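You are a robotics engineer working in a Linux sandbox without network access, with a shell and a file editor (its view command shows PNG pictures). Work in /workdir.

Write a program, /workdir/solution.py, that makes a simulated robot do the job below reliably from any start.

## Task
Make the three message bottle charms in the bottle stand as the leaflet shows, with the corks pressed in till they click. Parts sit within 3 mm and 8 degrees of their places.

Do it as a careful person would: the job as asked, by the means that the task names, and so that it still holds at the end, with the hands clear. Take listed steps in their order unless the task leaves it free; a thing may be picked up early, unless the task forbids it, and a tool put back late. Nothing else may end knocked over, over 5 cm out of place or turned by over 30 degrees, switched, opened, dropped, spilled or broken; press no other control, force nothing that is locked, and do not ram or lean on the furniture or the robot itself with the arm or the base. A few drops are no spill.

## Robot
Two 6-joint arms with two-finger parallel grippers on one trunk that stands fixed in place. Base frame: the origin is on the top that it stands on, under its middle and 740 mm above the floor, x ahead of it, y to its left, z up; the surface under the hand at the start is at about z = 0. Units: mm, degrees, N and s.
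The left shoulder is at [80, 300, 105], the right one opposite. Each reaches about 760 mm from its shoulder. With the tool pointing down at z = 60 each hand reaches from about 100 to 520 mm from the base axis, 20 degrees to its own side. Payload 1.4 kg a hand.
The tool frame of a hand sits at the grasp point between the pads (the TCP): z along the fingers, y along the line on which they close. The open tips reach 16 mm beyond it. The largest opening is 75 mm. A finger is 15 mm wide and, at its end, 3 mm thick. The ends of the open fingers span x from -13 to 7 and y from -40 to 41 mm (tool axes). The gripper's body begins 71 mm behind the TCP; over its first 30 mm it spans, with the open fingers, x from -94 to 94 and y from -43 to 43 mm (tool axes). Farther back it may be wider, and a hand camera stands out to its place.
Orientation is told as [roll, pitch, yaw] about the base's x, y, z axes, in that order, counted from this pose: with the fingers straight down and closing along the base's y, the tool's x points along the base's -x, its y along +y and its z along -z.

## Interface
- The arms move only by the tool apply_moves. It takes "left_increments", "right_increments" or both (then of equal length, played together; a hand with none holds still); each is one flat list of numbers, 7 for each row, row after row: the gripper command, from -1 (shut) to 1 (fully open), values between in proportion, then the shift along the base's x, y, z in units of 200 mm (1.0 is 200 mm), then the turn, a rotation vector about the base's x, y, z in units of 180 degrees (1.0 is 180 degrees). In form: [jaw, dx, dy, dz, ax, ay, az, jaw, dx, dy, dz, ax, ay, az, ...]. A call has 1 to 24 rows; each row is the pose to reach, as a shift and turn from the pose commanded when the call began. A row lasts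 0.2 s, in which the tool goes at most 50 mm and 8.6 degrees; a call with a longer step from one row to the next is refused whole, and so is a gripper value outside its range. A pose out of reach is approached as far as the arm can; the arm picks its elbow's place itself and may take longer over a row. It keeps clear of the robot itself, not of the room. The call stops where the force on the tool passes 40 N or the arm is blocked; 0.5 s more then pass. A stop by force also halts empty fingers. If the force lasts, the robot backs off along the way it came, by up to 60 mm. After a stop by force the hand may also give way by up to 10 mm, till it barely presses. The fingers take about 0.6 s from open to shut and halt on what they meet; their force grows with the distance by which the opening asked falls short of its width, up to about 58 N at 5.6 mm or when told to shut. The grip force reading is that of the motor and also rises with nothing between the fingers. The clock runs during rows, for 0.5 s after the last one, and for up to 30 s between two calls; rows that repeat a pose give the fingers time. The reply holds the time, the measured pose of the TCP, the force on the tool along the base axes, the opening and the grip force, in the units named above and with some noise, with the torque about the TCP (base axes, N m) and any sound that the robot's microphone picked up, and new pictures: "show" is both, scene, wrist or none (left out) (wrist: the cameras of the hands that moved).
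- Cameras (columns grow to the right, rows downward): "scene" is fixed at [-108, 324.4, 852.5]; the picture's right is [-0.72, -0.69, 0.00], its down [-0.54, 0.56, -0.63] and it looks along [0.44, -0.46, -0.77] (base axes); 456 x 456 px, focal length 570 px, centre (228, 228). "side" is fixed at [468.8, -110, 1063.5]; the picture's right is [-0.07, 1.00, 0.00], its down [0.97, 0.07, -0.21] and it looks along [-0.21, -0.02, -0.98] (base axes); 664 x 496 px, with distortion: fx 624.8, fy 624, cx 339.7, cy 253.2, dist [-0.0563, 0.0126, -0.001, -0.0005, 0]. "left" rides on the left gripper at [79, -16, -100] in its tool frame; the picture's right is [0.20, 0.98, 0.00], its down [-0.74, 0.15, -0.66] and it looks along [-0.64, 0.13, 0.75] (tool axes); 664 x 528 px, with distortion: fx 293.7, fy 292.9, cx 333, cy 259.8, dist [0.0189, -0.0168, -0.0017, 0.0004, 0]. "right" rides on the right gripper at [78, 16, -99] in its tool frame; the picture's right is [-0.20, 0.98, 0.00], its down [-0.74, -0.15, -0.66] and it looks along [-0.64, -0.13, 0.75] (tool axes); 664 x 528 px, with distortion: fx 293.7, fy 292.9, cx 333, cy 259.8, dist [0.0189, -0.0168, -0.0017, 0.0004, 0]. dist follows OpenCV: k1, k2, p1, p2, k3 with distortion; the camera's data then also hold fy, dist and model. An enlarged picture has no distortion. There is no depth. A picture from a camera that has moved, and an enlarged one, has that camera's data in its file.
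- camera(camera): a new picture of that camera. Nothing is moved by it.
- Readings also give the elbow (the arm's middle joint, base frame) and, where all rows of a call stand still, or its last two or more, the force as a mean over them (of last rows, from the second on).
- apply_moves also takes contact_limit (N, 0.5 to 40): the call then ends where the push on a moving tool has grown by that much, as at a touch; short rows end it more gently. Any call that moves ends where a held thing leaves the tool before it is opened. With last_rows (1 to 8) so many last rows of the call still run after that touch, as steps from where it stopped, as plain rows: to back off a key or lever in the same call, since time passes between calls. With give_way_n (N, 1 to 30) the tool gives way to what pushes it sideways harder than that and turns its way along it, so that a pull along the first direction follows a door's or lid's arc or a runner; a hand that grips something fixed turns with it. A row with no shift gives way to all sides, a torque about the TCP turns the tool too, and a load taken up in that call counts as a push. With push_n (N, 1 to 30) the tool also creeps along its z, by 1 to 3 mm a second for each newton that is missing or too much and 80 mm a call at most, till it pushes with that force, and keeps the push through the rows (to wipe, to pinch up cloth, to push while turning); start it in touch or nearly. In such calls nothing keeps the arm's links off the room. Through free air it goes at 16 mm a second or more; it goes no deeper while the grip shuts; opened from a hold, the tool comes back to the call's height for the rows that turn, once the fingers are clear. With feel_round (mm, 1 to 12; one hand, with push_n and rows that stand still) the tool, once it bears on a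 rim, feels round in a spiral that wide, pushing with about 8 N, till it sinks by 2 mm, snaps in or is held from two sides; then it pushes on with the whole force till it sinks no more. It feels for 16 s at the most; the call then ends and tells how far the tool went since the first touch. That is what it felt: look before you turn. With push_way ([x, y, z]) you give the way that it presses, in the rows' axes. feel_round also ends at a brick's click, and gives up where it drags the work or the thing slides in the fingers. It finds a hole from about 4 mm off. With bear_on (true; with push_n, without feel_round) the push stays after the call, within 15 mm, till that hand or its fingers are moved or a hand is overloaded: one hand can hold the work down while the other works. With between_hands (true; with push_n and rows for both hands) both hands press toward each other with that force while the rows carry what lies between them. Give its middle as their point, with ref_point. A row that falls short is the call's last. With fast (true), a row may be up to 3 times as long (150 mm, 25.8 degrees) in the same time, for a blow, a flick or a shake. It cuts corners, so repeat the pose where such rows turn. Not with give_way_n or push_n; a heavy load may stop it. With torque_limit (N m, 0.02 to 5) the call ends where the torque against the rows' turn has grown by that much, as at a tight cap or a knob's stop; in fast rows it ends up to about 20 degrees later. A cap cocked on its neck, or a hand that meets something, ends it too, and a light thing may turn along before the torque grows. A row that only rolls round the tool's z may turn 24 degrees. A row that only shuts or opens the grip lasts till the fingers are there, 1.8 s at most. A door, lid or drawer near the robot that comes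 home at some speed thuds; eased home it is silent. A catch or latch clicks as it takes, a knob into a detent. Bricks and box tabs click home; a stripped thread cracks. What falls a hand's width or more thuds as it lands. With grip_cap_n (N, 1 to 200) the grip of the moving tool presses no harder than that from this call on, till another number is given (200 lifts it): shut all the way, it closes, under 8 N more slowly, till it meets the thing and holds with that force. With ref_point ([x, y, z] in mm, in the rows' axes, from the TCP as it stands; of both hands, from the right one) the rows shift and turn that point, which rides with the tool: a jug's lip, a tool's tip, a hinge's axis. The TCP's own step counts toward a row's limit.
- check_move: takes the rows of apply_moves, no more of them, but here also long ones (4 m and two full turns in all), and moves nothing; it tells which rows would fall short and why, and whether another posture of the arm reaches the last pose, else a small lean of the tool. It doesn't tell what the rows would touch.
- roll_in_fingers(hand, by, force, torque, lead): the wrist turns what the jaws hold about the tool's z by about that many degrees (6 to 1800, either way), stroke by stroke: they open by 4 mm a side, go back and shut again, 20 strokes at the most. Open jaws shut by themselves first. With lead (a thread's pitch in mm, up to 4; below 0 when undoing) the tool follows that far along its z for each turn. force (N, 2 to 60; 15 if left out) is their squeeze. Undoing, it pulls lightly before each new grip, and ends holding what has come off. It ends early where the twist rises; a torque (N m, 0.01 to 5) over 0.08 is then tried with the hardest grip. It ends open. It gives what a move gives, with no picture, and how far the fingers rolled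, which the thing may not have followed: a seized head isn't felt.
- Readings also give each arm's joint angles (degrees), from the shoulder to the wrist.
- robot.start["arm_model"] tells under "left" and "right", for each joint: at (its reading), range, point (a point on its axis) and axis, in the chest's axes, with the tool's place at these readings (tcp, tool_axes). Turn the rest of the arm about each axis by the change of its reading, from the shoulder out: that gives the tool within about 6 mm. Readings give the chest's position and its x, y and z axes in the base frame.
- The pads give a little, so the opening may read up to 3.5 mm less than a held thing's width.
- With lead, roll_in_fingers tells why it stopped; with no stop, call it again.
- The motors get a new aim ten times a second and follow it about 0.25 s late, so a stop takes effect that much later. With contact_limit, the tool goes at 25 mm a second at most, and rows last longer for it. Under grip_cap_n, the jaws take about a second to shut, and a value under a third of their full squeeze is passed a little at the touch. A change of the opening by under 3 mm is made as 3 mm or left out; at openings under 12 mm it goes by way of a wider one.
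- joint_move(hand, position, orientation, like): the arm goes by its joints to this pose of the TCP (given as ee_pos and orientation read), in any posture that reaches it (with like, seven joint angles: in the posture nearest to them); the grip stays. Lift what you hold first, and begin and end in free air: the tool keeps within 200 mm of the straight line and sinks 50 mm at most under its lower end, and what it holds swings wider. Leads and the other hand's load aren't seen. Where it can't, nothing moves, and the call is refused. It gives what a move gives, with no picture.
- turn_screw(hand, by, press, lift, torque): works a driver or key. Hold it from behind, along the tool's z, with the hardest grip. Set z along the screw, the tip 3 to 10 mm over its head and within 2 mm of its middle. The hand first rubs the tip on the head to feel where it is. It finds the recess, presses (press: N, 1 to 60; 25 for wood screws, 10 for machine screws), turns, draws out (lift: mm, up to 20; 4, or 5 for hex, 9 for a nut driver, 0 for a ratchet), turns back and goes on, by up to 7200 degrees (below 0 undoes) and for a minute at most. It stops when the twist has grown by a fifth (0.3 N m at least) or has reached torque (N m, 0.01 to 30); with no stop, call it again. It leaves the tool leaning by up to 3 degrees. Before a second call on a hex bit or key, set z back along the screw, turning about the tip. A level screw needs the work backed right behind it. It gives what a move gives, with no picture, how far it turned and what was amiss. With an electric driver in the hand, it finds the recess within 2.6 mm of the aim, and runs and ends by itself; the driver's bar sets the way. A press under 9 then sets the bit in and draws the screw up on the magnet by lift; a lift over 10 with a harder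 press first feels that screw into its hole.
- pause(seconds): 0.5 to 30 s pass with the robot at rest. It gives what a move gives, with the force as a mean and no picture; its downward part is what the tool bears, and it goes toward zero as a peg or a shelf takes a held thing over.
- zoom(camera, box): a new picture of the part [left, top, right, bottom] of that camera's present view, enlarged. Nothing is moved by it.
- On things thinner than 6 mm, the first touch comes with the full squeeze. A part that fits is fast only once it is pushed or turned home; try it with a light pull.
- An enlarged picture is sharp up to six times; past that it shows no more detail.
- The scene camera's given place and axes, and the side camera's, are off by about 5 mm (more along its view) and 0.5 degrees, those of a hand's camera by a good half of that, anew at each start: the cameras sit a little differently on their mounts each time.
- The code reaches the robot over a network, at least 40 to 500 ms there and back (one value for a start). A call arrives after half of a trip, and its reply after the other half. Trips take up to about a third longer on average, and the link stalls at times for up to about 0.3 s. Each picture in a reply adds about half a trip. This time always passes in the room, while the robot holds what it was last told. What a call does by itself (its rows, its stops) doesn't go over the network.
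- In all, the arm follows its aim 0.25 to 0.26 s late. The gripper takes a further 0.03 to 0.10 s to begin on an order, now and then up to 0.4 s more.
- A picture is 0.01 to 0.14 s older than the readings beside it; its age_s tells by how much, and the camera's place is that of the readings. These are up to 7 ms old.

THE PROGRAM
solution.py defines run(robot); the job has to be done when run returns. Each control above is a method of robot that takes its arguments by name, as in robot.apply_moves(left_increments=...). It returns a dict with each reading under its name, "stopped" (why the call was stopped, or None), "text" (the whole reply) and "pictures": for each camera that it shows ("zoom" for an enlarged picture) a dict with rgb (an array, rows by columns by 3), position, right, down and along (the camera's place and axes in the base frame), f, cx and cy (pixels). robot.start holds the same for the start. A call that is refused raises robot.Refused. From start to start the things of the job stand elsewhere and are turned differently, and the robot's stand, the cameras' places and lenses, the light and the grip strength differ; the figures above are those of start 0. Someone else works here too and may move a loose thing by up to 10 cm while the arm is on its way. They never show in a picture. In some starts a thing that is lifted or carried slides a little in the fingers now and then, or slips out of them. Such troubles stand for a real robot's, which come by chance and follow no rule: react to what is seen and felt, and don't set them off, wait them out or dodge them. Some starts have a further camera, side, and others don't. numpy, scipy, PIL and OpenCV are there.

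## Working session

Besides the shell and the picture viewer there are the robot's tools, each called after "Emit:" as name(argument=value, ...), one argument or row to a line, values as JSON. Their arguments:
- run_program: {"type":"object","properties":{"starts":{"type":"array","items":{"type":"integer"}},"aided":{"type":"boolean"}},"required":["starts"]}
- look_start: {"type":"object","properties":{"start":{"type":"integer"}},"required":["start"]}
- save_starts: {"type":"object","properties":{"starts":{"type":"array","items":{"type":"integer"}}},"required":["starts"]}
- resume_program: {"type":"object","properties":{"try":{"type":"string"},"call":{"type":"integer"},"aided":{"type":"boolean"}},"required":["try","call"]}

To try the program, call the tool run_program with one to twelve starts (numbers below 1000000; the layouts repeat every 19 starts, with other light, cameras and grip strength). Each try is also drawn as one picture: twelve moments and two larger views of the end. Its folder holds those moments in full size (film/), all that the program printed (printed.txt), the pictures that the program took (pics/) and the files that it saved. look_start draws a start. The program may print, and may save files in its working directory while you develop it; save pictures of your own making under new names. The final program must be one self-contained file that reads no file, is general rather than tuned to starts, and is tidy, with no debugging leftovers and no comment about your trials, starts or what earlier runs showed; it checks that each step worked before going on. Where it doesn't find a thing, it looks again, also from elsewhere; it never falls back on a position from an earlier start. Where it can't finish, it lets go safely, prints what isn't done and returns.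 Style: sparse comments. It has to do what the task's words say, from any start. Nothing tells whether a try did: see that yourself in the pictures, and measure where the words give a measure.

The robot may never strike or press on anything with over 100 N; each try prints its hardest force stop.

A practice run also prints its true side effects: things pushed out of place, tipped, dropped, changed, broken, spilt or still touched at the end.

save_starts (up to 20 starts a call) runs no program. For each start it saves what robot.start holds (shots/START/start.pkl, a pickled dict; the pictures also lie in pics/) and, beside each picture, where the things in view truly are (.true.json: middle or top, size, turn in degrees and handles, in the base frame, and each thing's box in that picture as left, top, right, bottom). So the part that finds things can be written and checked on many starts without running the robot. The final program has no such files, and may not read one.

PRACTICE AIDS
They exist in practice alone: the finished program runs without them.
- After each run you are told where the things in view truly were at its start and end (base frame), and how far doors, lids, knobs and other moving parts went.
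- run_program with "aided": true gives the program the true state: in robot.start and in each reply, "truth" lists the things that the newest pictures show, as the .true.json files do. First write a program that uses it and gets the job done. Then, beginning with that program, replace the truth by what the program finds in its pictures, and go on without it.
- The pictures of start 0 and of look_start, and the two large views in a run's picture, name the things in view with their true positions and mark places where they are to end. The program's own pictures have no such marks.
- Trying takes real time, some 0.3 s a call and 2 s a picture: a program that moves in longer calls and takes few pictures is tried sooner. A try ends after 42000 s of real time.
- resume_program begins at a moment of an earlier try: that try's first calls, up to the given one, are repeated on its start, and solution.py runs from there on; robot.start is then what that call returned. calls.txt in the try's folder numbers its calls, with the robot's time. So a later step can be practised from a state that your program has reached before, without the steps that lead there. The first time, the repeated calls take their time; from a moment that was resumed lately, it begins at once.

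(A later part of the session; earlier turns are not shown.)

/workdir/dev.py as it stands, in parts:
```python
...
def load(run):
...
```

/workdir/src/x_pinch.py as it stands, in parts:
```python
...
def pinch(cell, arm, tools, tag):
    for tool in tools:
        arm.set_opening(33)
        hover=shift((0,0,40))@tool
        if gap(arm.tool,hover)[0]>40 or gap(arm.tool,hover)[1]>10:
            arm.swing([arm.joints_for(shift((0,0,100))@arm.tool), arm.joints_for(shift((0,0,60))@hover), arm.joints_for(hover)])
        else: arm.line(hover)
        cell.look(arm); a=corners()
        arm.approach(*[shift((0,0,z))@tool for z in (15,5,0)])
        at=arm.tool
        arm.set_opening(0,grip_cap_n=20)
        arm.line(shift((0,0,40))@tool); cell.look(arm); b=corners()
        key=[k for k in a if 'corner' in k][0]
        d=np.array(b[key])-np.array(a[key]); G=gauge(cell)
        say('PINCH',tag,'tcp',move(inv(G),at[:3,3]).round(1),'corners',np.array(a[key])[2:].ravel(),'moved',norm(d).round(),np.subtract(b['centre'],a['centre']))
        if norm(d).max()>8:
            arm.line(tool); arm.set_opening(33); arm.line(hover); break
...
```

```bash
cd /workdir; cat src/i_job.py
```

```text
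# ---------------------------------------------------------------- handling parts

SQUEEZE = {"bottle": 35, "pearl": 14, "scroll": 10, "cork": 25}
IN_GRIP, ON_TOP = (10, 15, 20, 24), (12, 20, 26, 30, 30)
NUDGES = np.vstack([np.zeros(3), 1.8 * bearing(np.array([0.0, 120, 240, 60, 180, 300]))])


class Hands(Planner):
    """Takes parts, carries them and puts them in."""

    def come_to(self, arm, part, hold):
        """Goes over a part, looks once more and lowers the fingers to it."""
        in_part = inv(part.T) @ hold.tool
        self.park(self.other(arm))
        arm.set_opening(hold.opening)
        self.travel(arm, arm.joints_for(above(hold.tool, HOVER)))
        wide = self.look(arm)
        if self.clear_view(wide.eye, part.place) > 2:
            if not self.follow_up(part, self.zoom(arm, wide, (part.place, part.reach + 12))):
                raise Trouble(f"the {part} does not show where it was")
            self.seat(part)
        self.scan(arm, wide, part.place, 130)
        tool = part.T @ in_part
        if self.room_for(arm, arm.joints_for(tool), hold.opening, [part])[0] < 0:
            raise Trouble(f"no room to take the {part}")
        arm.approach(*[above(tool, by) for by in (26, 14, 6, 0)])
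        for _ in range(2):
            if norm(arm.short_of(tool)) > 1.6:
                arm.approach(tool)
        return tool

    def draw_off(self, arm, part, hold, step):
        """Slides a part along under the fingertips: fingers that shut near the fabric may catch it."""
        tool = self.come_to(arm, part, hold)
        for by in (-5 * EZ, step - 5 * EZ, step):
            if arm.line(shift(by) @ tool, 5.0):
                break
        part.T, part.view = shift((arm.tool - tool)[:3, 3] * (1, 1, 0)) @ part.T, None
        arm.set_opening(hold.opening + 8)
        arm.rise(above(arm.tool, HOVER))

    def grip(self, arm, part, hold):
        self.come_to(arm, part, hold)
        arm.set_opening(0, grip_cap_n=SQUEEZE[part.kind])
        grasp = as_held(part, inv(arm.tool) @ part.T)
        if not 2 * part.radius - 4 < arm.opening < part.width(grasp) + 2:
            raise Trouble(f"the fingers missed the {part}")
        arm.held, arm.taken, arm.grasp = part, grasp, grasp

    def measure(self, arm, slot=None):
        """Looks at the held part, and at the bottle that it is meant for."""
        part, bottle = arm.held, self.installed.get(("bottle", slot))
        if not arm.holds():
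            raise Trouble(f"the {part} has left the fingers")
        balls = [(move(arm.tool, arm.grasp[:3, 3]), part.reach + 14)] + [(self.mouth(part.kind, slot), 16) for _ in range(bottle is not None)]
        view = self.zoom(arm, self.look(arm), *balls)
        self.gauge(arm, view)
        if part.kind == "cork" and slot is not None:
            arm.grasp = arm.grasp @ inv(part.T) @ part.eyelet(view)[0]
        if bottle is not None:
            view.hide(move(part.T, part.points()), 2.0)
            if self.follow_up(bottle, view, 2):
                self.seat(bottle)

    def carry(self, arm, target, slot=None):
        """Brings the held part over a target, as measured there; gives the hold for it, if there is one."""
        moved = False
        for _ in range(6):
            aim = target()
            hold = None if aim is None else self.putting(arm, arm.held, arm.grasp, aim)
            if hold is None:
                break
            far, turned = gap(above(hold.tool, HOVER), arm.tool)
            if moved and far < 12 and turned < 9:
                return hold
            stops = self.way(arm, arm.joints_for(above(hold.tool, HOVER)))
            if stops is None:
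                self.tried.append(hold.tool)
                continue
            arm.swing(stops)
            moved = True
            try:
                self.measure(arm, slot)
            except Trouble:
                if slot is not None or not arm.holds():
                    raise
        return None

    def let_go(self, arm, opening):
        part, tool = arm.held, arm.tool
        part.T, part.P, part.view = tool @ arm.grasp, spread(1.0, 2.0), None
        arm.set_opening(opening)
        arm.held = None
        arm.rise(above(tool, HOVER))

    def set_down(self, arm, planned=None):
        """Puts the held part down as planned, or else wherever the grasp allows; tells whether it stayed so."""
        part = arm.held
        axis = arm.tool[:3, :3] @ arm.grasp[:3, 2]
        for target in (planned, self.put_aside(part), self.put_aside(part, unit(axis * (1, 1, 0) + 1e-3 * EX)), self.put_aside(part, axis, (0, 5, 10))):
            hold = self.carry(arm, lambda: target)
            if hold is not None:
                break
        else:
            hold = self.straight_down(arm)
        arm.approach(*[above(hold.tool, by) for by in (20, 9, 4)])
        arm.line(hold.tool, 3.0)
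        self.let_go(arm, hold.opening)
        stayed = self.follow_up(part, self.zoom(arm, self.look(arm), (part.place, part.reach + 12)))
        if stayed:
            self.seat(part)
        return stayed

    def straight_down(self, arm):
        """The lowest hold right under the hand in which nothing is touched."""
        part, opening = arm.held, arm.opening + 8
        tools = shift(np.outer(np.arange(0, 400, 2.0), -EZ)) @ arm.tool
        room = np.minimum(self.room_for(arm, arm.joints_for(tools), opening, [part]),
                          self.distance(move(tools @ arm.grasp, part.points()), [part]).min(1))
        return Hold(0.0, tools[np.argmin(np.r_[room[1:] > 0.5, False])], opening, 0.0)

    def insert(self, arm, slot):
        """Brings the held part home and lets go of it."""
        part = arm.held

        def target():
            return self.in_stand(part, arm.grasp, slot, measured=True)

        def home():
            """The tool's pose at the end, and how deep the part is in by then."""
            if target() is None:
                raise Trouble(f"the {part} has slid in the fingers")
            place = target().poses[0, :3, 3]
            return pose(heading_kept, place) @ inv(arm.grasp), (self.mouth(part.kind, slot) - place)[2] + part.depth(EZ)

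        hold = self.carry(arm, target, slot)
        if hold is None:
            raise Trouble(f"the {part} sits badly in the fingers")
        heading_kept = (hold.tool @ arm.grasp)[:3, :3]
        self.tried.append(hold.tool)
        for aside in NUDGES:
            tool, depth = home()
            arm.approach(*[shift(EZ * (max(depth, 0) + by)) @ tool for by in (18, 11)])
            self.measure(arm, slot)
            tool, depth = home()
            tool = shift(aside) @ tool
            for _ in range(3):
                arm.approach(*[shift(EZ * (max(depth, 0) + by)) @ tool for by in (6, 2.5)])
                if norm(arm.short_of(tool)[:2]) < 0.6:
                    break
            inside = shift(EZ * max(depth - 7, 0)) @ tool
            if not arm.line(inside, 2.5) and arm.short_of(inside)[2] > -3.5:
                break
        else:
            raise Trouble(f"the {part} does not go in")
        if part.kind == "cork":
            arm.set_opening(0, grip_cap_n=200)
            self.press(arm, IN_GRIP)
        else:
            arm.line(tool, 2.5)
        self.let_go(arm, hold.opening)

    @staticmethod
    def press(arm, forces):
        """Presses ever harder till the cork clicks, and takes the push off again."""
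        for newtons in forces:
            if not arm.snapped:
                arm.push(newtons)
        arm.ease_off()

    def press_on_top(self, arm, cork, slot):
        """Presses a cork that stands loose in its bottle with the fingertips, one on each side of the eyelet."""
        wide = self.look(arm)
        cork.T = pose(along_axis(EZ, cork.T[:3, :3]), self.mouth("cork", slot) + EZ * (SEATED["cork"] + 1))
        if not self.follow_up(cork, self.zoom(arm, wide, (cork.place, cork.reach + 12))):
            raise Trouble("the cork does not stand in its bottle")
        top = self.mouth("cork", slot) + EZ * (SEATED["cork"] + 7)
        tool = pose(along_axis(-EZ, arm.tool[:3, :3]), top) @ shift(-16 * EZ)
        arm.set_opening(10)
        arm.approach(*[shift(EZ * by) @ tool for by in (22, 14, 9, 1)])
        self.press(arm, ON_TOP)
        arm.rise(above(tool, HOVER))

    def free_hands(self):
        """After a mishap: brings both hands into free air and empties them."""
        for arm in self.arms.values():
            if arm.held is not None and not arm.holds():
                arm.held.T = arm.tool @ arm.grasp
                self.forget(arm.held)
                arm.held = None
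            if arm.held is None and arm.jaw == -1:
                arm.set_opening(arm.opening + 9)
            if arm.tool[2, 3] < 105 and self.room_for(arm, arm.q, arm.opening, [arm.held])[0] < 25:
                arm.rise(above(arm.tool, min(HOVER, 120 - arm.tool[2, 3])))
            if arm.held is not None:
                self.set_down(arm)


# ---------------------------------------------------------------- the job

ORDER = {"bottle": [None] * 3, "pearl": PEARLS, "scroll": SCROLLS, "cork": [None] * 3}
SLOTS = ("left", "middle", "right")


class Job(Hands):
    """Makes the charms in the leaflet's order, and checks each step."""

    def __init__(self, robot):
        super().__init__(robot)
        self.aligned = set()

    def peer(self, slot):
        """An enlarged picture from straight above a place in the stand."""
        for arm in self.arms.values():
            wide = self.look_at(arm, self.mouth("bottle", slot) + EZ * 48, 185)
            if wide is not None:
                return self.zoom(arm, wide, (self.mouth("bottle", slot) + EZ * 48, 22))
        raise Trouble("no view into the stand")

    def confirm(self, part, slot):
        """Looks whether a part is in its place, and notes it as done if so."""
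        part.T = pose(along_axis(EZ, part.T[:3, :3]), self.mouth(part.kind, slot) + EZ * SEATED[part.kind])
        part.P = spread(1.0, 1.5)
        view = self.peer(slot)
        if part.kind in ("bottle", "cork"):
            there = self.follow_up(part, view) and norm((part.place - self.mouth(part.kind, slot))[:2]) < 2
        else:
            there = part.shows_inside(view)
        if not there:
            self.forget(part)
            raise Trouble(f"the {part} is not in the stand")
        self.seat(part)
        part.home, self.installed[part.kind, slot] = slot, part

    def fetch(self, kind, slot):
        """A loose part for a slot, freshly measured."""
        look = ORDER[kind][slot] or kind

        def loose():
            return [part for part in self.parts if part.look == look and part.home is None]

        def effort(part):
            away = norm(part.place - self.mouth(kind, slot))
            return -999 if away < 25 else away - 300 * part.axis[2] + 900 * part.tries

        for _ in range(4):
            if look in self.last_seen or all(part.tries for part in loose()):
                self.survey([look], self.last_seen.pop(look, self.mouth(kind, slot)))
            self.weed()
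            if not loose():
                break
            part = min(loose(), key=effort)
            if self.inspect(part):
                part.tries += 1
                return part
        raise Trouble(f"no loose {new_part(look)} was found")

    def install(self, kind, slot):
        part, failures = self.fetch(kind, slot), len(self.tried)
        for turn_ in range(6):
            plan = self.plan(part, slot)
            fabric = self.cloth.distance(part.place[None])[0] - 15 if plan is None else plan.pick.fabric
            drawing = self.drawing(part) if fabric < 16 and abs(part.axis[2]) < 0.5 and turn_ < 3 else None
            if drawing is not None:
                self.draw_off(drawing[0], part, *drawing[1:])
                if not self.inspect(part):
                    raise Trouble(f"the {part} was lost by the fabric")
                continue
            if plan is None:
                raise Trouble(f"no way to take the {part}")
            arm = plan.arm
            self.tried.append(plan.pick.tool)
            self.grip(arm, part, plan.pick)
            arm.rise(above(arm.tool, HOVER))
            if plan.target is None:
                break
            if not self.set_down(arm, plan.target) and not self.inspect(part):
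                raise Trouble(f"the {part} did not stay where it was set down")
        else:
            raise Trouble(f"the {part} did not get to the stand")
        arm.snapped = False
        try:
            self.insert(arm, slot)
        except Trouble:
            if arm.held is None or arm.holds() or norm((arm.tool[:3, 3] - self.mouth(kind, slot))[:2]) > 30:
                raise
            self.let_go(arm, 2 * part.radius + 8)
        if kind == "cork" and not arm.snapped:
            self.press_on_top(arm, part, slot)
            if not arm.snapped:
                raise Trouble("the cork did not click")
        self.confirm(part, slot)
        del self.tried[failures:]

    def align(self, slot):
        """Turns a finished charm in the stand till its eyelet faces the front."""
        cork = self.installed["cork", slot]
        for _ in range(4):
            view = self.peer(slot)
            if not self.follow_up(cork, view):
                raise Trouble("a cork does not show in the stand")
            cork.T = cork.eyelet(view)[0]
            askew = wrap(heading(cork.T[:3, 0]) - self.estimate["stand"][2], 180)
            if abs(askew) < 4:
                return self.aligned.add(slot)
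            self.twist(cork, -askew)

    def twist(self, cork, degrees):
        arm, tools = self.arms["right"], cork.T @ pose(SPINS) @ inv(pose(DOWN, EZ * 13))
        for share in (1.0, 0.5, 0.25):
            spin = pose(turn(EZ, degrees * share))
            free = self.room_for(arm, arm.joints_for(cork.T @ spin @ inv(cork.T) @ tools), 34, [cork]) > 2
            for _, hold in self.holds(arm, tools[free], np.zeros(free.sum()), [34, 28], [cork]):
                self.grip(arm, cork, hold)
                arm.line(arm.tool @ arm.grasp @ spin @ inv(arm.grasp), 8.0)
                return self.let_go(arm, hold.opening)
        raise Trouble("no way to turn the charm")

    def attempt(self, step, *arguments):
        try:
            self.free_hands()
            step(*arguments)
        except Trouble as trouble:
            print(f"Mishap: {trouble}.")

    def work(self):
        self.map_room()
        self.survey(COUNTS)
        before = None
        for kind in ORDER:
            for slot in [0, 1, 2] * 6:
                if (kind, slot) not in self.installed and (before is None or (before, slot) in self.installed):
                    self.attempt(self.install, kind, slot)
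            before = kind
        for slot in [0, 1, 2] * 2:
            if ("cork", slot) in self.installed and slot not in self.aligned:
                self.attempt(self.align, slot)

    def finish(self):
        for arm in list(self.arms.values()) * 2:
            self.attempt(self.park, arm)
        for slot, name in enumerate(SLOTS):
            undone = [kind for kind in ORDER if (kind, slot) not in self.installed]
            if undone:
                print(f"Not done: the {name} charm lacks its {', '.join(undone)}.")
            elif slot not in self.aligned:
                print(f"Not done: the eyelet of the {name} charm is askew.")
```

```bash
cd /workdir; cat src/e_arm.py; grep -n "class Cloth" -A75 src/d_parts.py
```

```text
# ---------------------------------------------------------------- arms

def slab(*sections):
    """Corners of a solid given by sections (z, x from, x to, y from, y to)."""
    return np.array([(x, y, z) for z, x0, x1, y0, y1 in sections for x in (x0, x1) for y in (y0, y1)], float)


def skin(corners, step):
    """Points along the edges and across the faces of a solid of two sections."""
    a, b, c = (np.linspace(0, 1, int(norm(corners[k] - corners[0]) / step) + 2) for k in (4, 2, 1))
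    t = grid(a, b, c)
    t = t[((t == 0) | (t == 1)).any(1)]
    weights = np.prod([np.where(grid([0, 1], [0, 1], [0, 1])[:, k], t[:, k:k + 1], 1 - t[:, k:k + 1]) for k in range(3)], axis=0)
    return weights @ corners


# A finger's sections, with y counted outward from its pad.
FINGER = [(16, -6, 6.5, 0, 3), (6, -15.5, 7, 0, 5), (-10, -30.5, 7, 0, 8.5), (-34, -54, 7.5, 0, 19), (-52, -95, 8, 0, 27), (-68, -96, 8, 0, 27)]
BODY = [slab((-64, -94, 8, -43, 43), (-86, -94, 8, -43, 43)), slab((-86, -90, -14, -28, 28), (-175, -72, -14, -28, 28))]
FULL_OPENING = 75.0
SOFTNESS = 1.1  # mm by which the tool gives way to a newton
PARKED = np.array([0, -25, -28, 80, 0, 0.0])


def fingers(opening):
    solids = [slab(a, b) + (0, opening / 2, 0) for a, b in zip(FINGER, FINGER[1:])]
    return solids + [solid * (1, -1, 1) for solid in solids]


@functools.lru_cache(None)
def hand_points(opening, fine):
    if not fine:
        return np.unique(np.vstack(fingers(opening) + BODY), axis=0)
    return np.unique(np.vstack([skin(solid, 5 if solid[:, 2].min() >= -20 else 14) for solid in fingers(opening)]
                               + [skin(solid, 20) for solid in BODY]).round(1), axis=0)


# Balls on the wrist and the forearm, as (link, centre with all joints at zero, radius).
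ARM_BALLS = ([(3, (339, 0, z), 42) for z in (470, 500)] + [(3, (300, 0, 440), 42), (2, (265, 0, 429), 48)]
             + [(2, (x, 0, 429), 38) for x in (80, 140, 200)] + [(2, (20, 0, 369), 60)])
UPPER_BALLS = [(1, (20, 0, z), 42) for z in (170, 235, 300)] + [(0, (10, 0, z), 52) for z in (40, 100)]


class Arm:
    """One arm: its commands, its readings, and the true poses behind them."""

    def __init__(self, robot, hand, estimate):
        self.robot, self.hand, self.estimate = robot, hand, estimate
        self.side = 1 if hand == "left" else -1
        self.base = shift((60, 300 * self.side, 0))
        self.reply, self.jaw, self.lash, self.travelled = robot.start, 1.0, 0.0, 0.0
        self.command = read_pose(robot.start, hand)
        self.q = ik(inv(self.base) @ self.command)
        self.mount = inv(self.command) @ View(robot.start["pictures"][hand]).told
        block = self.mount[:3, 3] + (4, 0, -10)
        ball = 20 * unit(grid(*[(-1, 0, 1)] * 3))
        self.camera_points = np.vstack([block + ball, np.linspace(block, (-10, block[1], -125), 6)])
        self.gains, self.tints = np.ones(3, np.float32), []
        self.held, self.taken, self.grasp, self.lead = None, np.eye(4), np.eye(4), np.zeros(3)
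        self.snapped = self.crept = False

    @property
    def errors(self):
        return self.estimate[self.hand]

    @property
    def opening(self):
        return self.reply[self.hand + "_gripper_width"]

    @property
    def force(self):
        return np.array(self.reply.get(self.hand + "_mean force", self.reply[self.hand + "_ft_force"]))

    def foot(self, errors):
        return self.base @ nudge(errors[ERROR["foot"]])

    def true_pose(self, q, errors=None, torque=None):
        errors = self.errors if errors is None else errors
        q = q + joint_error(errors, loads(q) if torque is None else torque, self.lash)
        return self.foot(errors) @ fk(q) @ nudge(errors[ERROR["drift"]])

    def joints_for(self, T):
        """The readings at which the tool truly stands at T."""
        errors = self.errors
        q = ik(inv(self.foot(errors)) @ T @ inv(nudge(errors[ERROR["drift"]])))
        return q - joint_error(errors, loads(q - errors[ERROR["offset"]]), self.lash)

    @property
    def tool(self):
        return self.true_pose(self.q)

    @property
    def lens(self):
        """The camera's pose in the tool's frame."""
        return nudge(self.errors[ERROR["mount"]]) @ self.mount

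    def frames(self, q):
        return self.foot(self.errors) @ np.array(links(q + joint_error(self.errors, loads(q), 0.0)))

    def shape(self, frames, opening, fine):
        """Points and radii that cover the hand and the forearm, for many postures."""
        own = np.vstack([hand_points(round(opening), fine), self.camera_points])
        pts = [move(frames[5] @ TOOL, own)] + [move(frames[k], [centre]) for k, centre, _ in ARM_BALLS]
        spare = np.clip((10 - own[:, 2]) * 0.035, 0, 3)
        return np.concatenate(pts, axis=1), np.r_[spare, [ball[2] for ball in ARM_BALLS]]

    def parked(self, which):
        frames = links(PARKED)
        return [(move(self.base @ frames[k], centre), radius) for k, centre, radius in which]

    def note(self, reply):
        self.reply = reply
        for sound in re.findall("snap|click|pop", str(reply.get("heard"))):
            self.snapped = sound != "pop"
        self.arrive(ik(inv(self.base) @ read_pose(reply, self.hand)))

    def arrive(self, q):
        if np.isfinite(q).all():
            self.lash = float(np.clip(self.lash + (q[0] - self.q[0]) / 0.08, -1, 1))
            self.travelled += np.abs(q - self.q).max()
            self.q = q

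    def follow(self, path, jaws=None, **options):
        """Plays rows of joint angles; gives the reason if the robot stopped them."""
        poses = self.base @ fk(np.array(path))
        jaws = [self.jaw] * len(poses) if jaws is None else jaws
        for k in range(0, len(poses), 24):
            rows = [[jaw, *(T[:3, 3] - self.command[:3, 3]) / 200, *rotvec(T[:3, :3] @ self.command[:3, :3].T) / 180]
                    for jaw, T in zip(jaws[k:k + 24], poses[k:k + 24])]
            try:
                reply = self.robot.apply_moves(**{self.hand + "_increments": np.ravel(rows).tolist()}, **options)
            except self.robot.Refused as refusal:
                raise Trouble(f"a move was refused: {refusal}")
            self.command, self.jaw = poses[k + len(rows) - 1], jaws[k + len(rows) - 1]
            if not reply["stopped"]:
                for q in path[k:k + len(rows)]:
                    if abs(q[0] - self.q[0]) > 0.5:
                        self.arrive(q)
            self.note(reply)
            short = re.findall(r"short by ([\d.]+) mm", reply["text"])
            if reply["stopped"] or max(map(float, short), default=0) > 2.5:
                self.command = read_pose(reply, self.hand)
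                return reply["stopped"] or "the pose is out of reach"
        return None

    def check_command(self):
        """In free air: brings the pose that is thought to be commanded in line with the readings."""
        reading = read_pose(self.reply, self.hand)
        far, turned = gap(self.command, reading)
        self.command = blend(self.command, reading, 1.0 if self.crept or far > 7 or turned > 2.5 else 0.15)
        self.crept = False

    @property
    def aim(self):
        """The joint angles that are commanded."""
        return ik(inv(self.base) @ self.command)

    def straight(self, T, step):
        """Joint angles along a straight line to a true pose."""
        A = self.true_pose(self.aim)
        far, turned = gap(A, T)
        n = int(max(far / step, turned / min(7.0, step / 2))) + 1
        return self.joints_for(np.array([blend(A, T, (k + 1) / n) for k in range(n)]))

    def line(self, T, step=15.0, **options):
        """A straight move to a true pose; gives the reason if it was stopped."""
        path = self.straight(shift(self.lead) @ T, step)
        if slack(path).min() < -1:
            raise Trouble("a straight move is out of reach")
        return self.follow([*path, path[-1]], **options)

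    def approach(self, *poses, step=10.0):
        """Goes through poses in free air, and learns on the way how far the tool trails its command."""
        for T in poses:
            stopped = self.line(T, step)
            if stopped:
                raise Trouble(f"the {self.hand} arm was stopped: {stopped}")
            self.lead = np.clip(self.lead + 0.65 * self.short_of(T), -4, 4)

    def short_of(self, T):
        """The way that the fingertips or the held part still have to go to a pose."""
        point = EZ * 12 if self.held is None else self.grasp[:3, 3]
        return move(T, point) - move(self.tool, point)

    def rise(self, T):
        """Goes up toward a pose as far as the joints allow."""
        path, self.lead = np.clip(self.straight(T, 10.0), LOW, HIGH), np.zeros(3)
        path = [self.aim, *path[np.isfinite(path).all(1)]]
        self.go_freely(path[1:] + path[-1:])

    def go_freely(self, path):
        stopped = self.follow(path)
        if stopped:
            raise Trouble(f"the {self.hand} arm was stopped: {stopped}")
        self.check_command()

    def swing(self, stops):
        """Goes through sets of joint angles, in rows as long as are allowed."""
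        path, q, self.lead = [], self.aim, np.zeros(3)
        for goal in stops:
            n = 1
            while True:
                steps = np.linspace(q, goal, n + 1)
                poses = fk(steps)
                if all(far < 38 and turned < 7.8 for far, turned in map(gap, poses, poses[1:])):
                    break
                n += 1
            path += list(steps[1:])
            q = goal
        self.go_freely(path + [q])

    def set_opening(self, mm, rows=2, **options):
        jaw = float(np.clip(2 * mm / FULL_OPENING - 1, -1, 1))
        self.follow([self.aim] * rows, [jaw] * rows, **options)

    def holds(self):
        least = 2 * self.held.radius - 6
        if self.opening > least and self.reply["stopped"]:
            self.set_opening(0)
        return self.opening > least

    def push(self, newtons):
        self.crept = True
        self.follow([self.aim] * 8, push_n=newtons)

    def ease_off(self):
        """Takes back most of the way by which a push has crept past what it pressed on."""
        self.command = read_pose(self.reply, self.hand) @ shift(EZ * np.clip(SOFTNESS * self.force[2], 0, 32))
        self.lead = np.zeros(3)
        self.line(self.tool @ shift(EZ * 4), 6.0)

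    def balance(self, view):
        """Sets the camera's colours so that the boards' felt is neutral."""
        for name in set(view.matched) - {"stand"}:
            own = grid(np.arange(-100, 101, 10), [-110, -90, 0, 10, 110], [FELT_Z])
            uv = view.pixels(move(self.estimate.place(name), own))
            felt = sample(view.rgb, uv)[view.sees(uv)] + 1
            self.tints += list(felt[:, 1:2] / felt)
        if self.tints:
            view.gains = self.gains = np.median(self.tints, axis=0).astype(np.float32)

    def mask(self, view):
        T = view.T @ inv(self.lens)
        for solid in fingers(self.opening) + BODY:
            view.hide(move(T, solid), 1.0)

    def picture(self):
        """A wide picture, and the camera's pose as a function of this arm's errors."""
        view = View(self.robot.camera(camera=self.hand)["pictures"][self.hand])
        q = ik(inv(self.base) @ view.told @ inv(self.mount))
        torque = loads(q)
        self.estimate.age(self.hand, self.travelled)
        self.travelled = 0.0

        def camera(errors):
            return self.true_pose(q, errors, torque) @ nudge(errors[ERROR["mount"]]) @ self.mount

        view.T = camera(self.errors)
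        self.mask(view)
        return view, camera

    def enlarge(self, wide, pts, most=6.0):
        """An enlarged picture round some points of a wide one."""
        uv = wide.pixels(pts)
        half = np.clip(((uv.max(0) - uv.min(0)) / wide.size).max(), 1 / most, 1) * (wide.size - 1) / 2
        middle = np.clip((uv.max(0) + uv.min(0)) / 2, half, wide.size - 1 - half)
        box = np.round(np.r_[middle - half, middle + half]).astype(int).tolist()
        view = View(self.robot.zoom(camera=self.hand, box=box)["pictures"]["zoom"])
        view.T, view.gains = wide.T @ inv(wide.told) @ view.told, self.gains
        self.mask(view)
        return view
429:class Cloth:
430-    """The space that the fabric may fill: what no picture has shown to be free of it."""
431-    LOW, STEP, SIZE = np.array([100.0, -750.0, 3.0]), 6.0, (100, 210, 13)
432-
433-    def __init__(self):
434-        self.cells = self.LOW + self.STEP * grid(*map(np.arange, self.SIZE))
435-        self.pro, self.con, self.field = np.zeros(len(self.cells)), np.zeros(len(self.cells)), None
436-
437-    def carve(self, view):
438-        uv = view.pixels(self.cells)
439-        k = np.flatnonzero(view.sees(uv) & (unit(self.cells - view.eye)[:, 2] < -0.45))
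440-        j, i = np.round(uv[k]).astype(int).T
441-        inside = cv2.dilate(cloth_mask(view), np.ones((3, 3)))[i, j]
442-        self.pro[k] += inside
443-        self.con[k] += 1 - inside
444-        self.field = None
445-
446-    def distance(self, pts):
447-        if self.field is None:
448-            filled = np.cumprod((self.pro > 4 * self.con).reshape(self.SIZE), axis=2) > 0
449-            self.field = np.full(self.SIZE, 99.0)
450-            if filled.any():
451-                self.field = self.STEP * (ndimage.distance_transform_edt(~filled) - ndimage.distance_transform_edt(filled))
452-                self.field -= np.sign(self.field) * self.STEP / 2
453-        at = (pts - self.LOW) / self.STEP
454-        above = np.maximum(at[:, 2] - self.SIZE[2] + 1, 0) * self.STEP
455-        return ndimage.map_coordinates(self.field, at.T, order=1, mode="nearest") + above
456-
457-
458-def bars(glass, cloth):
459-    """For each pixel of a picture from above, how well a lying bottle fits there, and its direction."""
460-    span, size = np.arange(-36, 37.0, 2), glass.shape[::-1]
461-    around, yaws, scores = np.dstack([*np.meshgrid(span, span), np.zeros((37, 37))]), np.arange(0, 180, 7.5), []
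462-    glass, maybe = (cv2.resize(image.astype(np.float32), None, fx=0.5, fy=0.5, interpolation=cv2.INTER_AREA)
463-                    for image in (glass, glass + 0.25 * cloth))
464-    for yaw in yaws:
465-        x, y, _ = np.abs(np.moveaxis(around @ turn(EZ, yaw), -1, 0))
466-        bar, beside = (x < 25) & (y < 7), (x < 36) & (y < 15) & ((x > 28) | (y > 10))
467-        scores.append(cv2.filter2D(maybe, -1, np.float32(bar / bar.sum())) - cv2.filter2D(glass, -1, np.float32(beside / beside.sum())))
468-    return cv2.resize(np.max(scores, axis=0), size), cv2.resize(yaws[np.argmax(scores, axis=0)], size, interpolation=cv2.INTER_NEAREST)
469-
470-
471-def spot(view, looks, middle, half):
472-    """Places round a point of a wide picture that may show a part: (strength, look, point, direction of its length)."""
473-    low = np.maximum(middle[:2] - half, (90, -860))
474-    high = np.maximum(np.minimum(middle[:2] + half, (720, 420)), low + 80)
475-    rgb, valid, pts = view.from_above(low, high, 1.0, 15.0)
476-    valid &= (norm(pts - view.eye) < 540) & (unit(pts - view.eye)[..., 2] < -0.52)
477-    shade = {bright: shades(rgb, view.gains, name) for bright, name in ((True, "pink"), (False, None))}
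478-    cloth = sample(cv2.dilate(cloth_mask(view), np.ones((5, 5))), view.pixels(pts)) > 0
479-    found = []
480-    for look in looks:
481-        own = (likeness(shade[look in CHROMA], look) * (valid & ~cloth)).astype(np.float32)
482-        if look == "bottle":
483-            best, yaws = bars(own, cloth)
484-            found += [(best[i, j], look, pts[i, j], bearing(yaws[i, j])) for i, j in summits(best * valid, 0.3, 17)]
485-        else:
486-            blob = cv2.GaussianBlur(own, (0, 0), 3.5) - 0.5 * cv2.GaussianBlur(own, (0, 0), 12)
487-            found += [(blob[i, j], look, pts[i, j], None) for i, j in summits(blob, 0.45 if look == "cork" else 0.22, 17)]
488-    if "bottle" in looks:
489-        rgb, valid, pts = view.from_above(low, high, 1.0, 62.0)
490-        light = np.log(rgb[..., 2] + 4)
491-
492-        def at(offset):
493-            return cv2.warpAffine(light, np.c_[np.eye(2), -offset[:2]], light.shape[::-1], borderMode=cv2.BORDER_REPLICATE)
494-
495-        ring = sum(np.clip(at(9.3 * d) - np.maximum(at(6.3 * d), at(12.3 * d)), -0.1, 0.2) for d in bearing(np.arange(0, 360, 22.5))) / 3.2
496-        ring *= valid & (norm(pts - view.eye) < 500) & (unit(pts - view.eye)[..., 2] < -0.6)
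497-        found += [(ring[i, j] + 0.2, "bottle", pts[i, j], EZ) for i, j in summits(ring, 0.35, 17)]
498-    return sorted(found, key=lambda item: -item[0])
```

```bash
cd /workdir; cat src/x_dev.py src/x_restore.py src/x_exp.py; cat src/f_cell.py
```

```text
import pickle, time, traceback
np.set_printoptions(precision=2, suppress=True, linewidth=200)
DEV = dict(views=[], robot=None, n=0, k=-1, things=[], fits=[], t0=time.time())
LOGF = open('log.txt', 'w')
def say(*a):
    print('[%d %ds]' % (DEV['n'], time.time() - DEV['t0']), *a, file=LOGF, flush=True)
def note_truth(truth):
    if isinstance(truth, dict): truth = truth.get('things') or sum([v.get('things', v) if isinstance(v, dict) else v for v in truth.values()], [])
    DEV['truth'] = truth
    for t in truth:
        many = t['name'] in ('charm bottle', 'cork stopper')
        DEV['things'] = [o for o in DEV['things'] if o['name'] != t['name'] or (many and norm(np.subtract(o['centre'], t['centre'])) > 15)] + [t]
class Spy:
    def __init__(s, robot):
        s._r = robot; s.start = robot.start; s.Refused = robot.Refused
        if robot.start.get('truth'): note_truth(robot.start['truth'])
    def __getattr__(s, name):
        f = getattr(s._r, name)
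        def call(**kw):
            r = f(**kw); DEV['n'] += 1
            if r.get('pictures'): DEV['pic'] = list(r['pictures'].values())[0]; DEV['k'] += len(r['pictures'])
            if r.get('truth'): note_truth(r['truth'])
            if r.get('stopped'): say('STOP', r['stopped'])
            for l in r['text'].split('\n'):
                if l.split(':')[0].split('_')[0] not in ('clock', 'left', 'right', 'chest position', 'chest axes') and name not in ('camera', 'zoom') and l.strip() and 'joints allow' not in l: say('TEXT', l[:300])
            return r
        return call
def keep(view, arm, tag):
    view.k = len(DEV['views'])
    DEV['views'].append(dict(n=DEV['n'], k=DEV['k'], things=list(DEV['things']), leaflet=DEV.get('leaflet'), tag=tag, hand=arm.hand, pic={k: v for k, v in DEV['pic'].items() if k != 'rgb'}, T=view.T.copy(), lens=arm.lens,
        opening=arm.opening, places=arm.estimate.places(), truth=DEV.get('truth'), q=arm.q.copy(), tool=arm.tool, gains=view.gains, grasp=arm.grasp.copy() if arm.held else None))
def after(cls, name):
    def wrap_(g):
        f = getattr(cls, name)
        def h(*a, **k):
            t = time.time(); r = f(*a, **k); DEV['dt'] = time.time() - t; g(r, *a, **k); return r
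        setattr(cls, name, h)
    return wrap_
_look = Cell.look
def look(self, arm):
    before = arm.tool @ arm.lens; DEV['leaflet'] = self.leaflet; DEV['cell'] = self
    v = _look(self, arm); keep(v, arm, 'wide')
    say('look', 'v%d' % v.k, arm.hand, arm.q.round(), [m[:2] for m in v.matched], 'inno', np.array(gap(before, v.T)))
    return v
Cell.look = look
@after(Arm, 'enlarge')
def _(v, self, *a, **k): keep(v, self, 'zoom')
def true_of(part, T):
    cell = DEV['cell']; word = {'cork': 'stopper'}.get(part.kind, part.kind)
    ts = [t for t in DEV.get('truth') or [] if t['name'].endswith(word) and t['name'].startswith(part.colour or '')]
    if not ts: return ''
    G = gauge(cell); t = min(ts, key=lambda t: norm(move(G, t['centre']) - T[:3, 3]))
    return 'err %s tilt %.0f/%s' % ((T[:3, 3] - move(G, t['centre'])).round(1), angle(T[:3, 2], EZ), t['tilt'])
def gauge(cell):
    A = []; B = []
    for t in DEV['things']:
        for n in RACKS:
            if n.split()[0] in t['name'] and n.split()[-1] in t['name'] and (n == 'stand') == ('stand' in t['name']):
                A.append(t['centre'][:2]); B.append(cell.estimate[n][:2])
    if not A: return np.eye(4)
    A, B = np.array(A), np.array(B); a, b = A - A.mean(0), B - B.mean(0)
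    th = np.degrees(np.arctan2((a[:, 0] * b[:, 1] - a[:, 1] * b[:, 0]).sum(), (a * b).sum()))
    return flat(*B.mean(0), th) @ flat(*-A.mean(0), 0)
def fitted(tag, part, view, T, text):
    DEV['fits'].append(dict(tag=tag, kind=part.kind, colour=part.colour, view=view.k, T=T.copy(), text=text, n=DEV['n']))
    say(tag, 'f%d' % (len(DEV['fits']) - 1), part, T[:3, 3].round(1), T[:3, 2].round(2), text, true_of(part, T))
@after(Part, 'plausible')
def _(r, part, view, T, quality): fitted('seen' if r else 'NOT', part, view, T, 'q%.2f c%.2f m%.3f k%.1f' % (quality, *part.colouring(view, T), part.marks(view, T)))
@after(Watch, 'follow_up')
def _(r, self, part, view, *a, **k): fitted('follow' if r else 'NOFOLLOW', part, view, part.T, '')
@after(Watch, 'gauge')
def _(r, self, arm, view): fitted('gauge', arm.held, view, arm.held.T, 'q%.2f at %s ax %s' % (r, arm.grasp[:3, 3].round(1), arm.grasp[:3, 2].round(2)))
@after(Watch, 'seat')
def _(r, self, part): say('   seated', part.place.round(1), true_of(part, part.T))
@after(Arm, 'line')
def _(r, arm, T, step=15.0, **k): say('  line', arm.hand, 'left', (arm.tool[:3, 3] - T[:3, 3]).round(2), '%.2f' % gap(arm.tool, T)[1], 'F', arm.force.round(1), 'w', arm.opening)
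@after(Arm, 'set_opening')
def _(r, arm, mm, *a, **k): say('  jaw', mm, k, arm.opening, arm.reply[arm.hand + '_grasp_force'])
@after(Part, 'eyelet')
def _(r, part, view): say('  eyelet', heading(r[0][:3, 0]).round(1), '%.2f' % r[1])
@after(Arm, 'push')
def _(r, arm, n): say('  push', n, 'F', arm.force.round(1), 'z %.1f' % arm.tool[2, 3], 'snapped' if arm.snapped else '')
@after(Arm, 'ease_off')
def _(r, arm): say('  eased', 'F', arm.force.round(1), 'z %.1f' % arm.tool[2, 3])
_check = Arm.check_command
def check_command(arm):
    d = arm.command[:3, 3] - read_pose(arm.reply, arm.hand)[:3, 3]
    if norm(d) > 4 or arm.crept: say('  command off', d.round(1))
    _check(arm)
Arm.check_command = check_command
@after(Job, 'peer')
def _(v, self, slot): say('PEER', slot, 'v%d' % v.k, 'slant %.0f' % angle(v.eye - self.mouth('bottle', slot), EZ), sorted(k for k, s in self.installed if s == slot))
def attempt(self, step, *a):
    name = step.__name__ + ' ' + ' '.join(str(getattr(x, 'hand', x)) for x in a)
    try:
        self.free_hands()
        if step.__name__ in ('install', 'align'): snapshot(self, 's%d' % DEV['n']); say('BEGIN', name, 'clock', max(arm.reply['clock'] for arm in self.arms.values()))
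        step(*a)
    except Trouble as e:
        say('TROUBLE', name, e); snapshot(self, 't%d' % DEV['n']); DEV['troubles'] = DEV.get('troubles', 0) + 1
        if DEV['troubles'] < 7: print('T%d' % DEV['n'], name, e)
        if DEV['troubles'] > 12: finish(); raise SystemExit
    except Exception:
        say('CRASH', traceback.format_exc()); print('CRASH', name)
        DEV['crashes'] = DEV.get('crashes', 0) + 1
        if DEV['crashes'] > 2: finish(); raise SystemExit
    if step.__name__ == 'install': finish()
Job.attempt = attempt
_plan = Planner.plan
def plan(self, part, slot):
    t = time.time(); p = _plan(self, part, slot)
    if True:
        if p is None: say('PLAN', part, 'NONE'); snapshot(self, 'noplan%d' % DEV['n'])
        else:
            g = inv(p.pick.tool) @ part.T
            say('PLAN', part, part.place.round(), part.axis.round(2), p.arm.hand, 'home' if p.target is None else 'up' if p.target.poses[0][2, 2] > .9 else 'relay', 'cost %.0f' % p.cost, 'at', g[:3, 3].round(1), 'lean %.0f' % np.degrees(np.arctan2(-g[0, 2], -g[2, 2])), 'open', p.pick.opening, 'fab %.0f' % p.pick.fabric, '%.0fs' % (time.time() - t))
    return p
Planner.plan = plan
@after(Planner, 'drawing')
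def _(r, self, part): say('DRAW', r and (r[0].hand, 'cost %.0f' % r[1].cost, r[1].tool[:3, 2].round(2), r[1].tool[:3, 3].round(), r[2].round()))
def snapshot(cell, name):
    parts = [dict(p.__dict__, view=p.view.k if p.view is not None else None) for p in cell.parts]
    pickle.dump(dict(parts=parts, x=cell.estimate.x, P=cell.estimate.P, leaflet=cell.leaflet, pro=cell.cloth.pro.astype(np.int16), con=cell.cloth.con.astype(np.int16), n=DEV['n'], aligned=cell.aligned, tried=cell.tried, last_seen=cell.last_seen, held={h: cell.parts.index(a.held) if a.held in cell.parts else None for h, a in cell.arms.items()},
        arms={h: {k: v for k, v in a.__dict__.items() if k not in ('robot', 'estimate', 'held', 'reply')} for h, a in cell.arms.items()}), open(name + '.pkl', 'wb'))
def finish():
    pickle.dump(DEV['views'], open('views.pkl', 'wb')); pickle.dump(DEV['fits'], open('fits.pkl', 'wb'))

def restore(folder, name, robot=None):
    import pickle, glob, os
    S = pickle.load(open(f'{folder}/{name}.pkl', 'rb'))
    V = pickle.load(open(f'{folder}/views.pkl', 'rb'))
    files = [f for f in sorted(glob.glob(f'{folder}/pics/*.png')) if not os.path.basename(f).startswith('000')]
    def view(k):
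        if k is None: return None
        d = V[k]; v = View(dict(d['pic'], rgb=cv2.imread(files[d['k']])[..., ::-1])); v.T = d['T']; v.gains = np.float32(d['gains']); v.k = k
        for s in fingers(d['opening']) + BODY: v.hide(move(v.T @ inv(d['lens']), s), 1)
        return v
    class R: start = pickle.load(open('/workdir/shots/1/start.pkl', 'rb'))
    cell = Job(R); cell.robot = robot
    cell.estimate.x, cell.estimate.P, cell.estimate.known = S['x'], S['P'], set(RACKS)
    cell.leaflet = S['leaflet']; cell.cloth.pro, cell.cloth.con = S['pro'].astype(float), S['con'].astype(float)
    for d in S['parts']:
        p = Part(d['kind'], d['colour'], d['T']); p.__dict__.update(d); p.view = view(d['view']); cell.parts.append(p)
        if p.home is not None: cell.installed[p.kind, p.home] = p
    for h, a in cell.arms.items():
        a.__dict__.update(S['arms'][h]); a.robot = robot
        a.reply = dict(R.start, **{h + '_gripper_width': (a.jaw + 1) * 37.5})
        if S.get('held', {}).get(h) is not None: a.held = cell.parts[S['held'][h]]
    cell.tried = S.get('tried', []); cell.n = S['n']; cell.aligned = S.get('aligned', set()); cell.last_seen = S.get('last_seen', {})
    return cell

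_run = run
def run(robot):
    try: _run(Spy(robot))
    finally: say('END'); finish()


# ---------------------------------------------------------------- finding ways

RINGS = grid([-75, -25, 25, 75], [-50], [FELT_Z + 7])
# The table's far, left and right edges from the stand; walls or furniture may rise there.
TABLE = (425, 684, -640)


def outside(d):
    """Distance from a box, given the distances from its pairs of faces."""
    return norm(np.maximum(d, 0)) + np.minimum(d.max(-1), 0)


def box_distance(own, y, a, b, top):
    return outside(np.stack([np.abs(own[..., 0]) - a, np.abs(own[..., 1] - y) - b, own[..., 2] - top], axis=-1))


class Cell:
    """Both arms and what stands round them."""

    def __init__(self, robot):
        self.robot, self.estimate = robot, Estimate()
        self.arms = {hand: Arm(robot, hand, self.estimate) for hand in ("right", "left")}
        self.leaflet, self.parts, self.cloth = None, [], Cloth()
        self.random = np.random.default_rng(0)

    def other(self, arm):
        return self.arms["left" if arm.hand == "right" else "right"]

    def ground(self, pts):
        """Height of the table, board or rack under some points."""
        z = np.zeros(np.shape(pts)[:-1])
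        for name, place in self.estimate.places().items():
            x, y, _ = np.moveaxis(move(inv(place), pts), -1, 0)
            for middle, a, b, top in fixture_boxes(name) + [(0, *FELT, FELT_Z)] * (name != "stand"):
                z = np.maximum(z, top * ((np.abs(x) < a) & (np.abs(y - middle) < b)))
        return z

    def behind_leaflet(self, pts):
        x, y, z = np.moveaxis(move(inv(self.leaflet), pts), -1, 0)
        return -outside(np.stack([np.abs(x) - 214, 0.45 * z - 0.89 * y - 1, z - 270], axis=-1))

    def distance(self, pts, skip=(), cloth=12.0):
        """Distance from points to the nearest thing on the table; the fabric may be entered by some mm."""
        shape, pts = pts.shape[:-1], pts.reshape(-1, 3)
        d = np.minimum(pts[:, 2], np.hypot(pts[:, 0] - 8 + 0.22 * np.maximum(pts[:, 2] - 100, 0), pts[:, 1]) - 58)
        if self.leaflet is None:
            limits = [d, pts[:, 2] - 80, 0.9 * (400 - pts[:, 0]) + 0.45 * pts[:, 2], 380 - pts[:, 1], 840 + pts[:, 1]]
            return np.min(limits, axis=0).reshape(shape)
        x, y = (pts[:, :2] - self.estimate["stand"][:2]).T
        d = np.min([d, -self.behind_leaflet(pts), TABLE[0] - x, TABLE[1] - y, y - TABLE[2]], axis=0)
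        low = pts[:, 2] < 115
        near, e = pts[low], d[low]
        e = np.minimum(e, self.cloth.distance(near) + cloth)
        for name, place in self.estimate.places().items():
            own = move(inv(place), near)
            close = (own[:, 2] < 65) & (np.abs(own[:, :2]).max(1) < 175)
            gaps = [box_distance(own[close], *box) for box in fixture_boxes(name)]
            if name == "scroll board":
                gaps += [norm(own[close] - ring) - 10 for ring in RINGS]
            e[close] = np.minimum(e[close], np.min(gaps, axis=0))
        for part in self.parts:
            if part not in skip:
                close = np.flatnonzero(np.abs(near[:, 1] - part.place[1]) < part.reach + 45)
                close = close[np.abs(near[close] - part.place).max(1) < part.reach + 45]
                if len(close):
                    e[close] = np.minimum(e[close], part.distance(near[close]))
        d[low] = e
        return d.reshape(shape)

    def room_for(self, arm, q, opening, skip=(), fine=True):
        """Free room round the arm at each set of joint angles; far below zero where they are out of range."""
        q = np.asarray(q).reshape(-1, 6)
        room = np.full(len(q), -99.0)
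        balls = self.other(arm).parked(ARM_BALLS + UPPER_BALLS + [(5, (440, 0, 410), 115)])
        for chunk in np.array_split(np.flatnonzero(slack(q) > 0), len(q) // 300 + 1):
            if len(chunk):
                frames = arm.frames(q[chunk])
                pts, radii = arm.shape(frames, opening, fine)
                d = (self.distance(pts, skip) - radii).min(1)
                pts, radii = arm.shape(frames, opening, False)
                for centre, radius in balls:
                    d = np.minimum(d, (norm(pts - centre) - radii).min(1) - radius - 5)
                hand = move(frames[5] @ TOOL, np.vstack([arm.camera_points[:27], skin(BODY[0], 45), [(0, 0, 16)]]))
                for k, centre, radius in ARM_BALLS + UPPER_BALLS:
                    if k < 3:
                        d = np.minimum(d, norm(hand - move(frames[k], [centre])).min(1) - radius - (6 if k else 30))
                room[chunk] = d
        return room

    def way(self, arm, goal):
        """Sets of joint angles to go through, clear of everything."""
        start, skip = arm.aim, [arm.held]

        def room(q):
            free = self.room_for(arm, q, arm.opening, skip)
            if arm.held is not None:
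                free = np.minimum(free, self.distance(move(arm.true_pose(q) @ arm.grasp, arm.held.points()), skip).min(1))
            return free

        ends = room(np.array([start, goal]))

        def tightest(stops):
            """The least room on a way, leaving out what its ends make unavoidable."""
            q = np.vstack([np.linspace(a, b, int(np.abs(a - b).max() / 2.0) + 2) for a, b in zip([start] + stops, stops)])
            tips = arm.true_pose(q)[:, :3, 3]
            lowest = np.minimum(*[min(tips[k, 2], 95) - 8 + 0.6 * norm(tips - tips[k]) for k in (0, -1)])
            too_low = (np.minimum(lowest, 100) - tips[:, 2]).max()
            need = np.minimum(*[min(end, 15) - 0.5 + 0.12 * np.maximum(np.abs(q - q[k]).max(1) * 2, norm(tips - tips[k]))
                                for end, k in zip(ends, (0, -1))])
            free = room(q)
            return free[free < need].min(initial=99.0 if too_low < 0 else 7 - too_low / 15)

        def raised(q, by):
            T = arm.true_pose(q)
            for inward in (0, 0.5, 1.0):
                back = unit((arm.base[:3, 3] - T[:3, 3]) * (1, 1, 0)) * by * inward
                up = np.clip(arm.joints_for(shift(EZ * by + back) @ T), LOW + 1, HIGH - 1)
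                if np.isfinite(up).all():
                    return up
            return q

        tries = [[goal]] + [[raised(start, a), raised(goal, b), goal] for a, b in ((30, 30), (70, 70), (0, 110), (110, 0), (120, 120))]
        best = (-99.0, None)
        for k in range(90):
            if k < len(tries):
                stops = tries[k]
            else:
                middle = np.clip((start + goal) / 2 + self.random.normal((0, -15, -10, 0, 0, 0), 14), LOW + 1, HIGH - 1)
                stops = [raised(start, self.random.uniform(5, 90)), middle, raised(goal, self.random.uniform(5, 90)), goal]
            best = max(best, (tightest(stops), stops), key=lambda way: way[0])
            if best[0] > max(22 - 0.6 * max(k - 10, 0), 4):
                return best[1]
        return None

    def travel(self, arm, goal):
        stops = self.way(arm, goal) if slack(goal) > 0 else None
        if stops is None:
            raise Trouble(f"no free way for the {arm.hand} arm")
        arm.swing(stops)

    def park(self, arm):
        if np.abs(arm.q - PARKED).max() > 3:
            self.travel(arm, PARKED)

    def look(self, arm):
        """A wide picture whose pose is fitted to the fixtures."""
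        view, camera = arm.picture()
        if arm.held is not None:
            view.hide(move(arm.tool @ arm.grasp, arm.held.points()), 3.0)
        view.matched, lost = self.estimate.update(view, arm.hand, camera)
        for name in RACKS:
            if name in lost or (name not in self.estimate.known and (name != "stand" or view.matched)):
                if self.estimate.find(view, arm.hand, camera, name):
                    view.matched.append(name)
        arm.balance(view)
        return view

    def clear_view(self, eye, target):
        """How far the line of sight to a point passes from everything but the part that is there."""
        line = target + unit(eye - target) * np.arange(16, norm(eye - target), 5.0)[:, None]
        return self.distance(line, [part for part in self.parts if part.distance(target) < 3], cloth=6.0).min()

    def viewpoints(self, arm, target, distance, slant=0.0, unlike=(), across=None):
        """Joint angles from which the hand's camera has a point in plain view, best first."""
        rays = np.array([-turn(EZ, b) @ turn(EY, a) @ EZ for a in range(0, 61, 10) for b in range(0, 360, 30 if a else 360)])
        rolls = turn(EZ, np.arange(0, 360, 15.0))
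        sight = unit(arm.lens[:3, :3] @ (0, -0.42, 1))
        frames, costs = [], []
        for ray in rays:
            R = along_axis(ray) @ rolls @ along_axis(sight).T
            frames.append(pose(R, target - ray * distance - R @ arm.lens[:3, 3]))
            cost = abs(angle(ray, -EZ) - slant) + (0 if across is None else max(40 - angle(ray, across), 0))
            if self.leaflet is not None:
                cost += 4 * np.clip(9 - self.clear_view(target - ray * distance, target), 0, 15)
            costs.append(cost)
        q = arm.joints_for(np.concatenate(frames))
        cost = np.repeat(costs, len(rolls)) + 0.08 * np.abs(q - arm.q).max(1)
        for seen in unlike:
            cost += 0.5 * np.maximum(70 - np.abs(q - seen).max(1), 0)
        q, cost = q[slack(q) > 2], cost[slack(q) > 2]
        q = q[np.argsort(cost)[:300]]
        return q[self.room_for(arm, q, arm.opening, fine=False) > 25]

    def look_at(self, arm, target, distance, **options):
        self.park(self.other(arm))
        for q in self.viewpoints(arm, target, distance, **options)[:4]:
            stops = self.way(arm, q)
            if stops is not None:
                arm.swing(stops)
                return self.look(arm)
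        return None

    def map_room(self):
        """Finds the boards, the stand and the leaflet, and calibrates both arms on them."""
        views = []
        tours = {"right": [(320, -480), (300, -250), (360, -20), (340, -400), (300, -200), (330, -600)],
                 "left": [(340, 40), (380, 120), (320, -40), (360, 20)]}
        for hand, targets in tours.items():
            arm, used = self.arms[hand], []
            for k, target in enumerate(targets * 2):
                if k >= len(targets) and len(self.estimate.known) == len(RACKS):
                    break
                view = self.look_at(arm, np.array([*target, 0.0]), 370 if k < 3 else 300, slant=10 * (k % 3), unlike=used)
                used.append(arm.q)
                if view is not None and view.matched:
                    views.append(view)
        missing = set(RACKS) - self.estimate.known
        if missing:
            raise Trouble("not found: " + ", ".join(missing))
        self.leaflet = find_leaflet(views, self.estimate.places())
        for view in views:
            self.cloth.carve(view)
```

```bash
cd /workdir; python3 - <<'E'
import pickle
V=pickle.load(open('runs/020_start51/views.pkl','rb'))
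t=[t for t in V[25]['things'] if 'fabric' in t['name']][0]
print(t)
E
sed -i "s/key=\[k for k in a if 'corner' in k\]\[0\]/key='own_corners'/" src/x_pinch.py; ls runs | tail -12; ls runs/020_start51 | head -50
```

```text
{'name': 'floral fabric', 'centre': [288.0, 280.0, 22.0], 'corners': [[156.0, 288.0, 0.0], [356.0, 174.0, 8.0], [428.0, 201.0, 14.0], [221.0, 370.0, 6.0]], 'top_z': 62.0, 'own_corners': [[221.0, 370.0, 6.0], [161.0, 274.0, 0.0], [300.0, 191.0, 23.0], [410.0, 196.0, 1.0]], 'lies_open': 0.23}
019_start20
019_start24
019_start28
019_start32
019_start33
020_start40
020_start42
020_start46
020_start51
020_start52
020_start53
021_start51
calls.txt
film
film.png
fits.pkl
log.txt
pics
printed.txt
s130.pkl
s196.pkl
s269.pkl
s331.pkl
s338.pkl
s379.pkl
s409.pkl
s438.pkl
s467.pkl
s496.pkl
s525.pkl
s554.pkl
s61.pkl
s636.pkl
s720.pkl
s789.pkl
s792.pkl
s795.pkl
s98.pkl
solution.py
t196.pkl
t269.pkl
t338.pkl
t98.pkl
views.pkl
```

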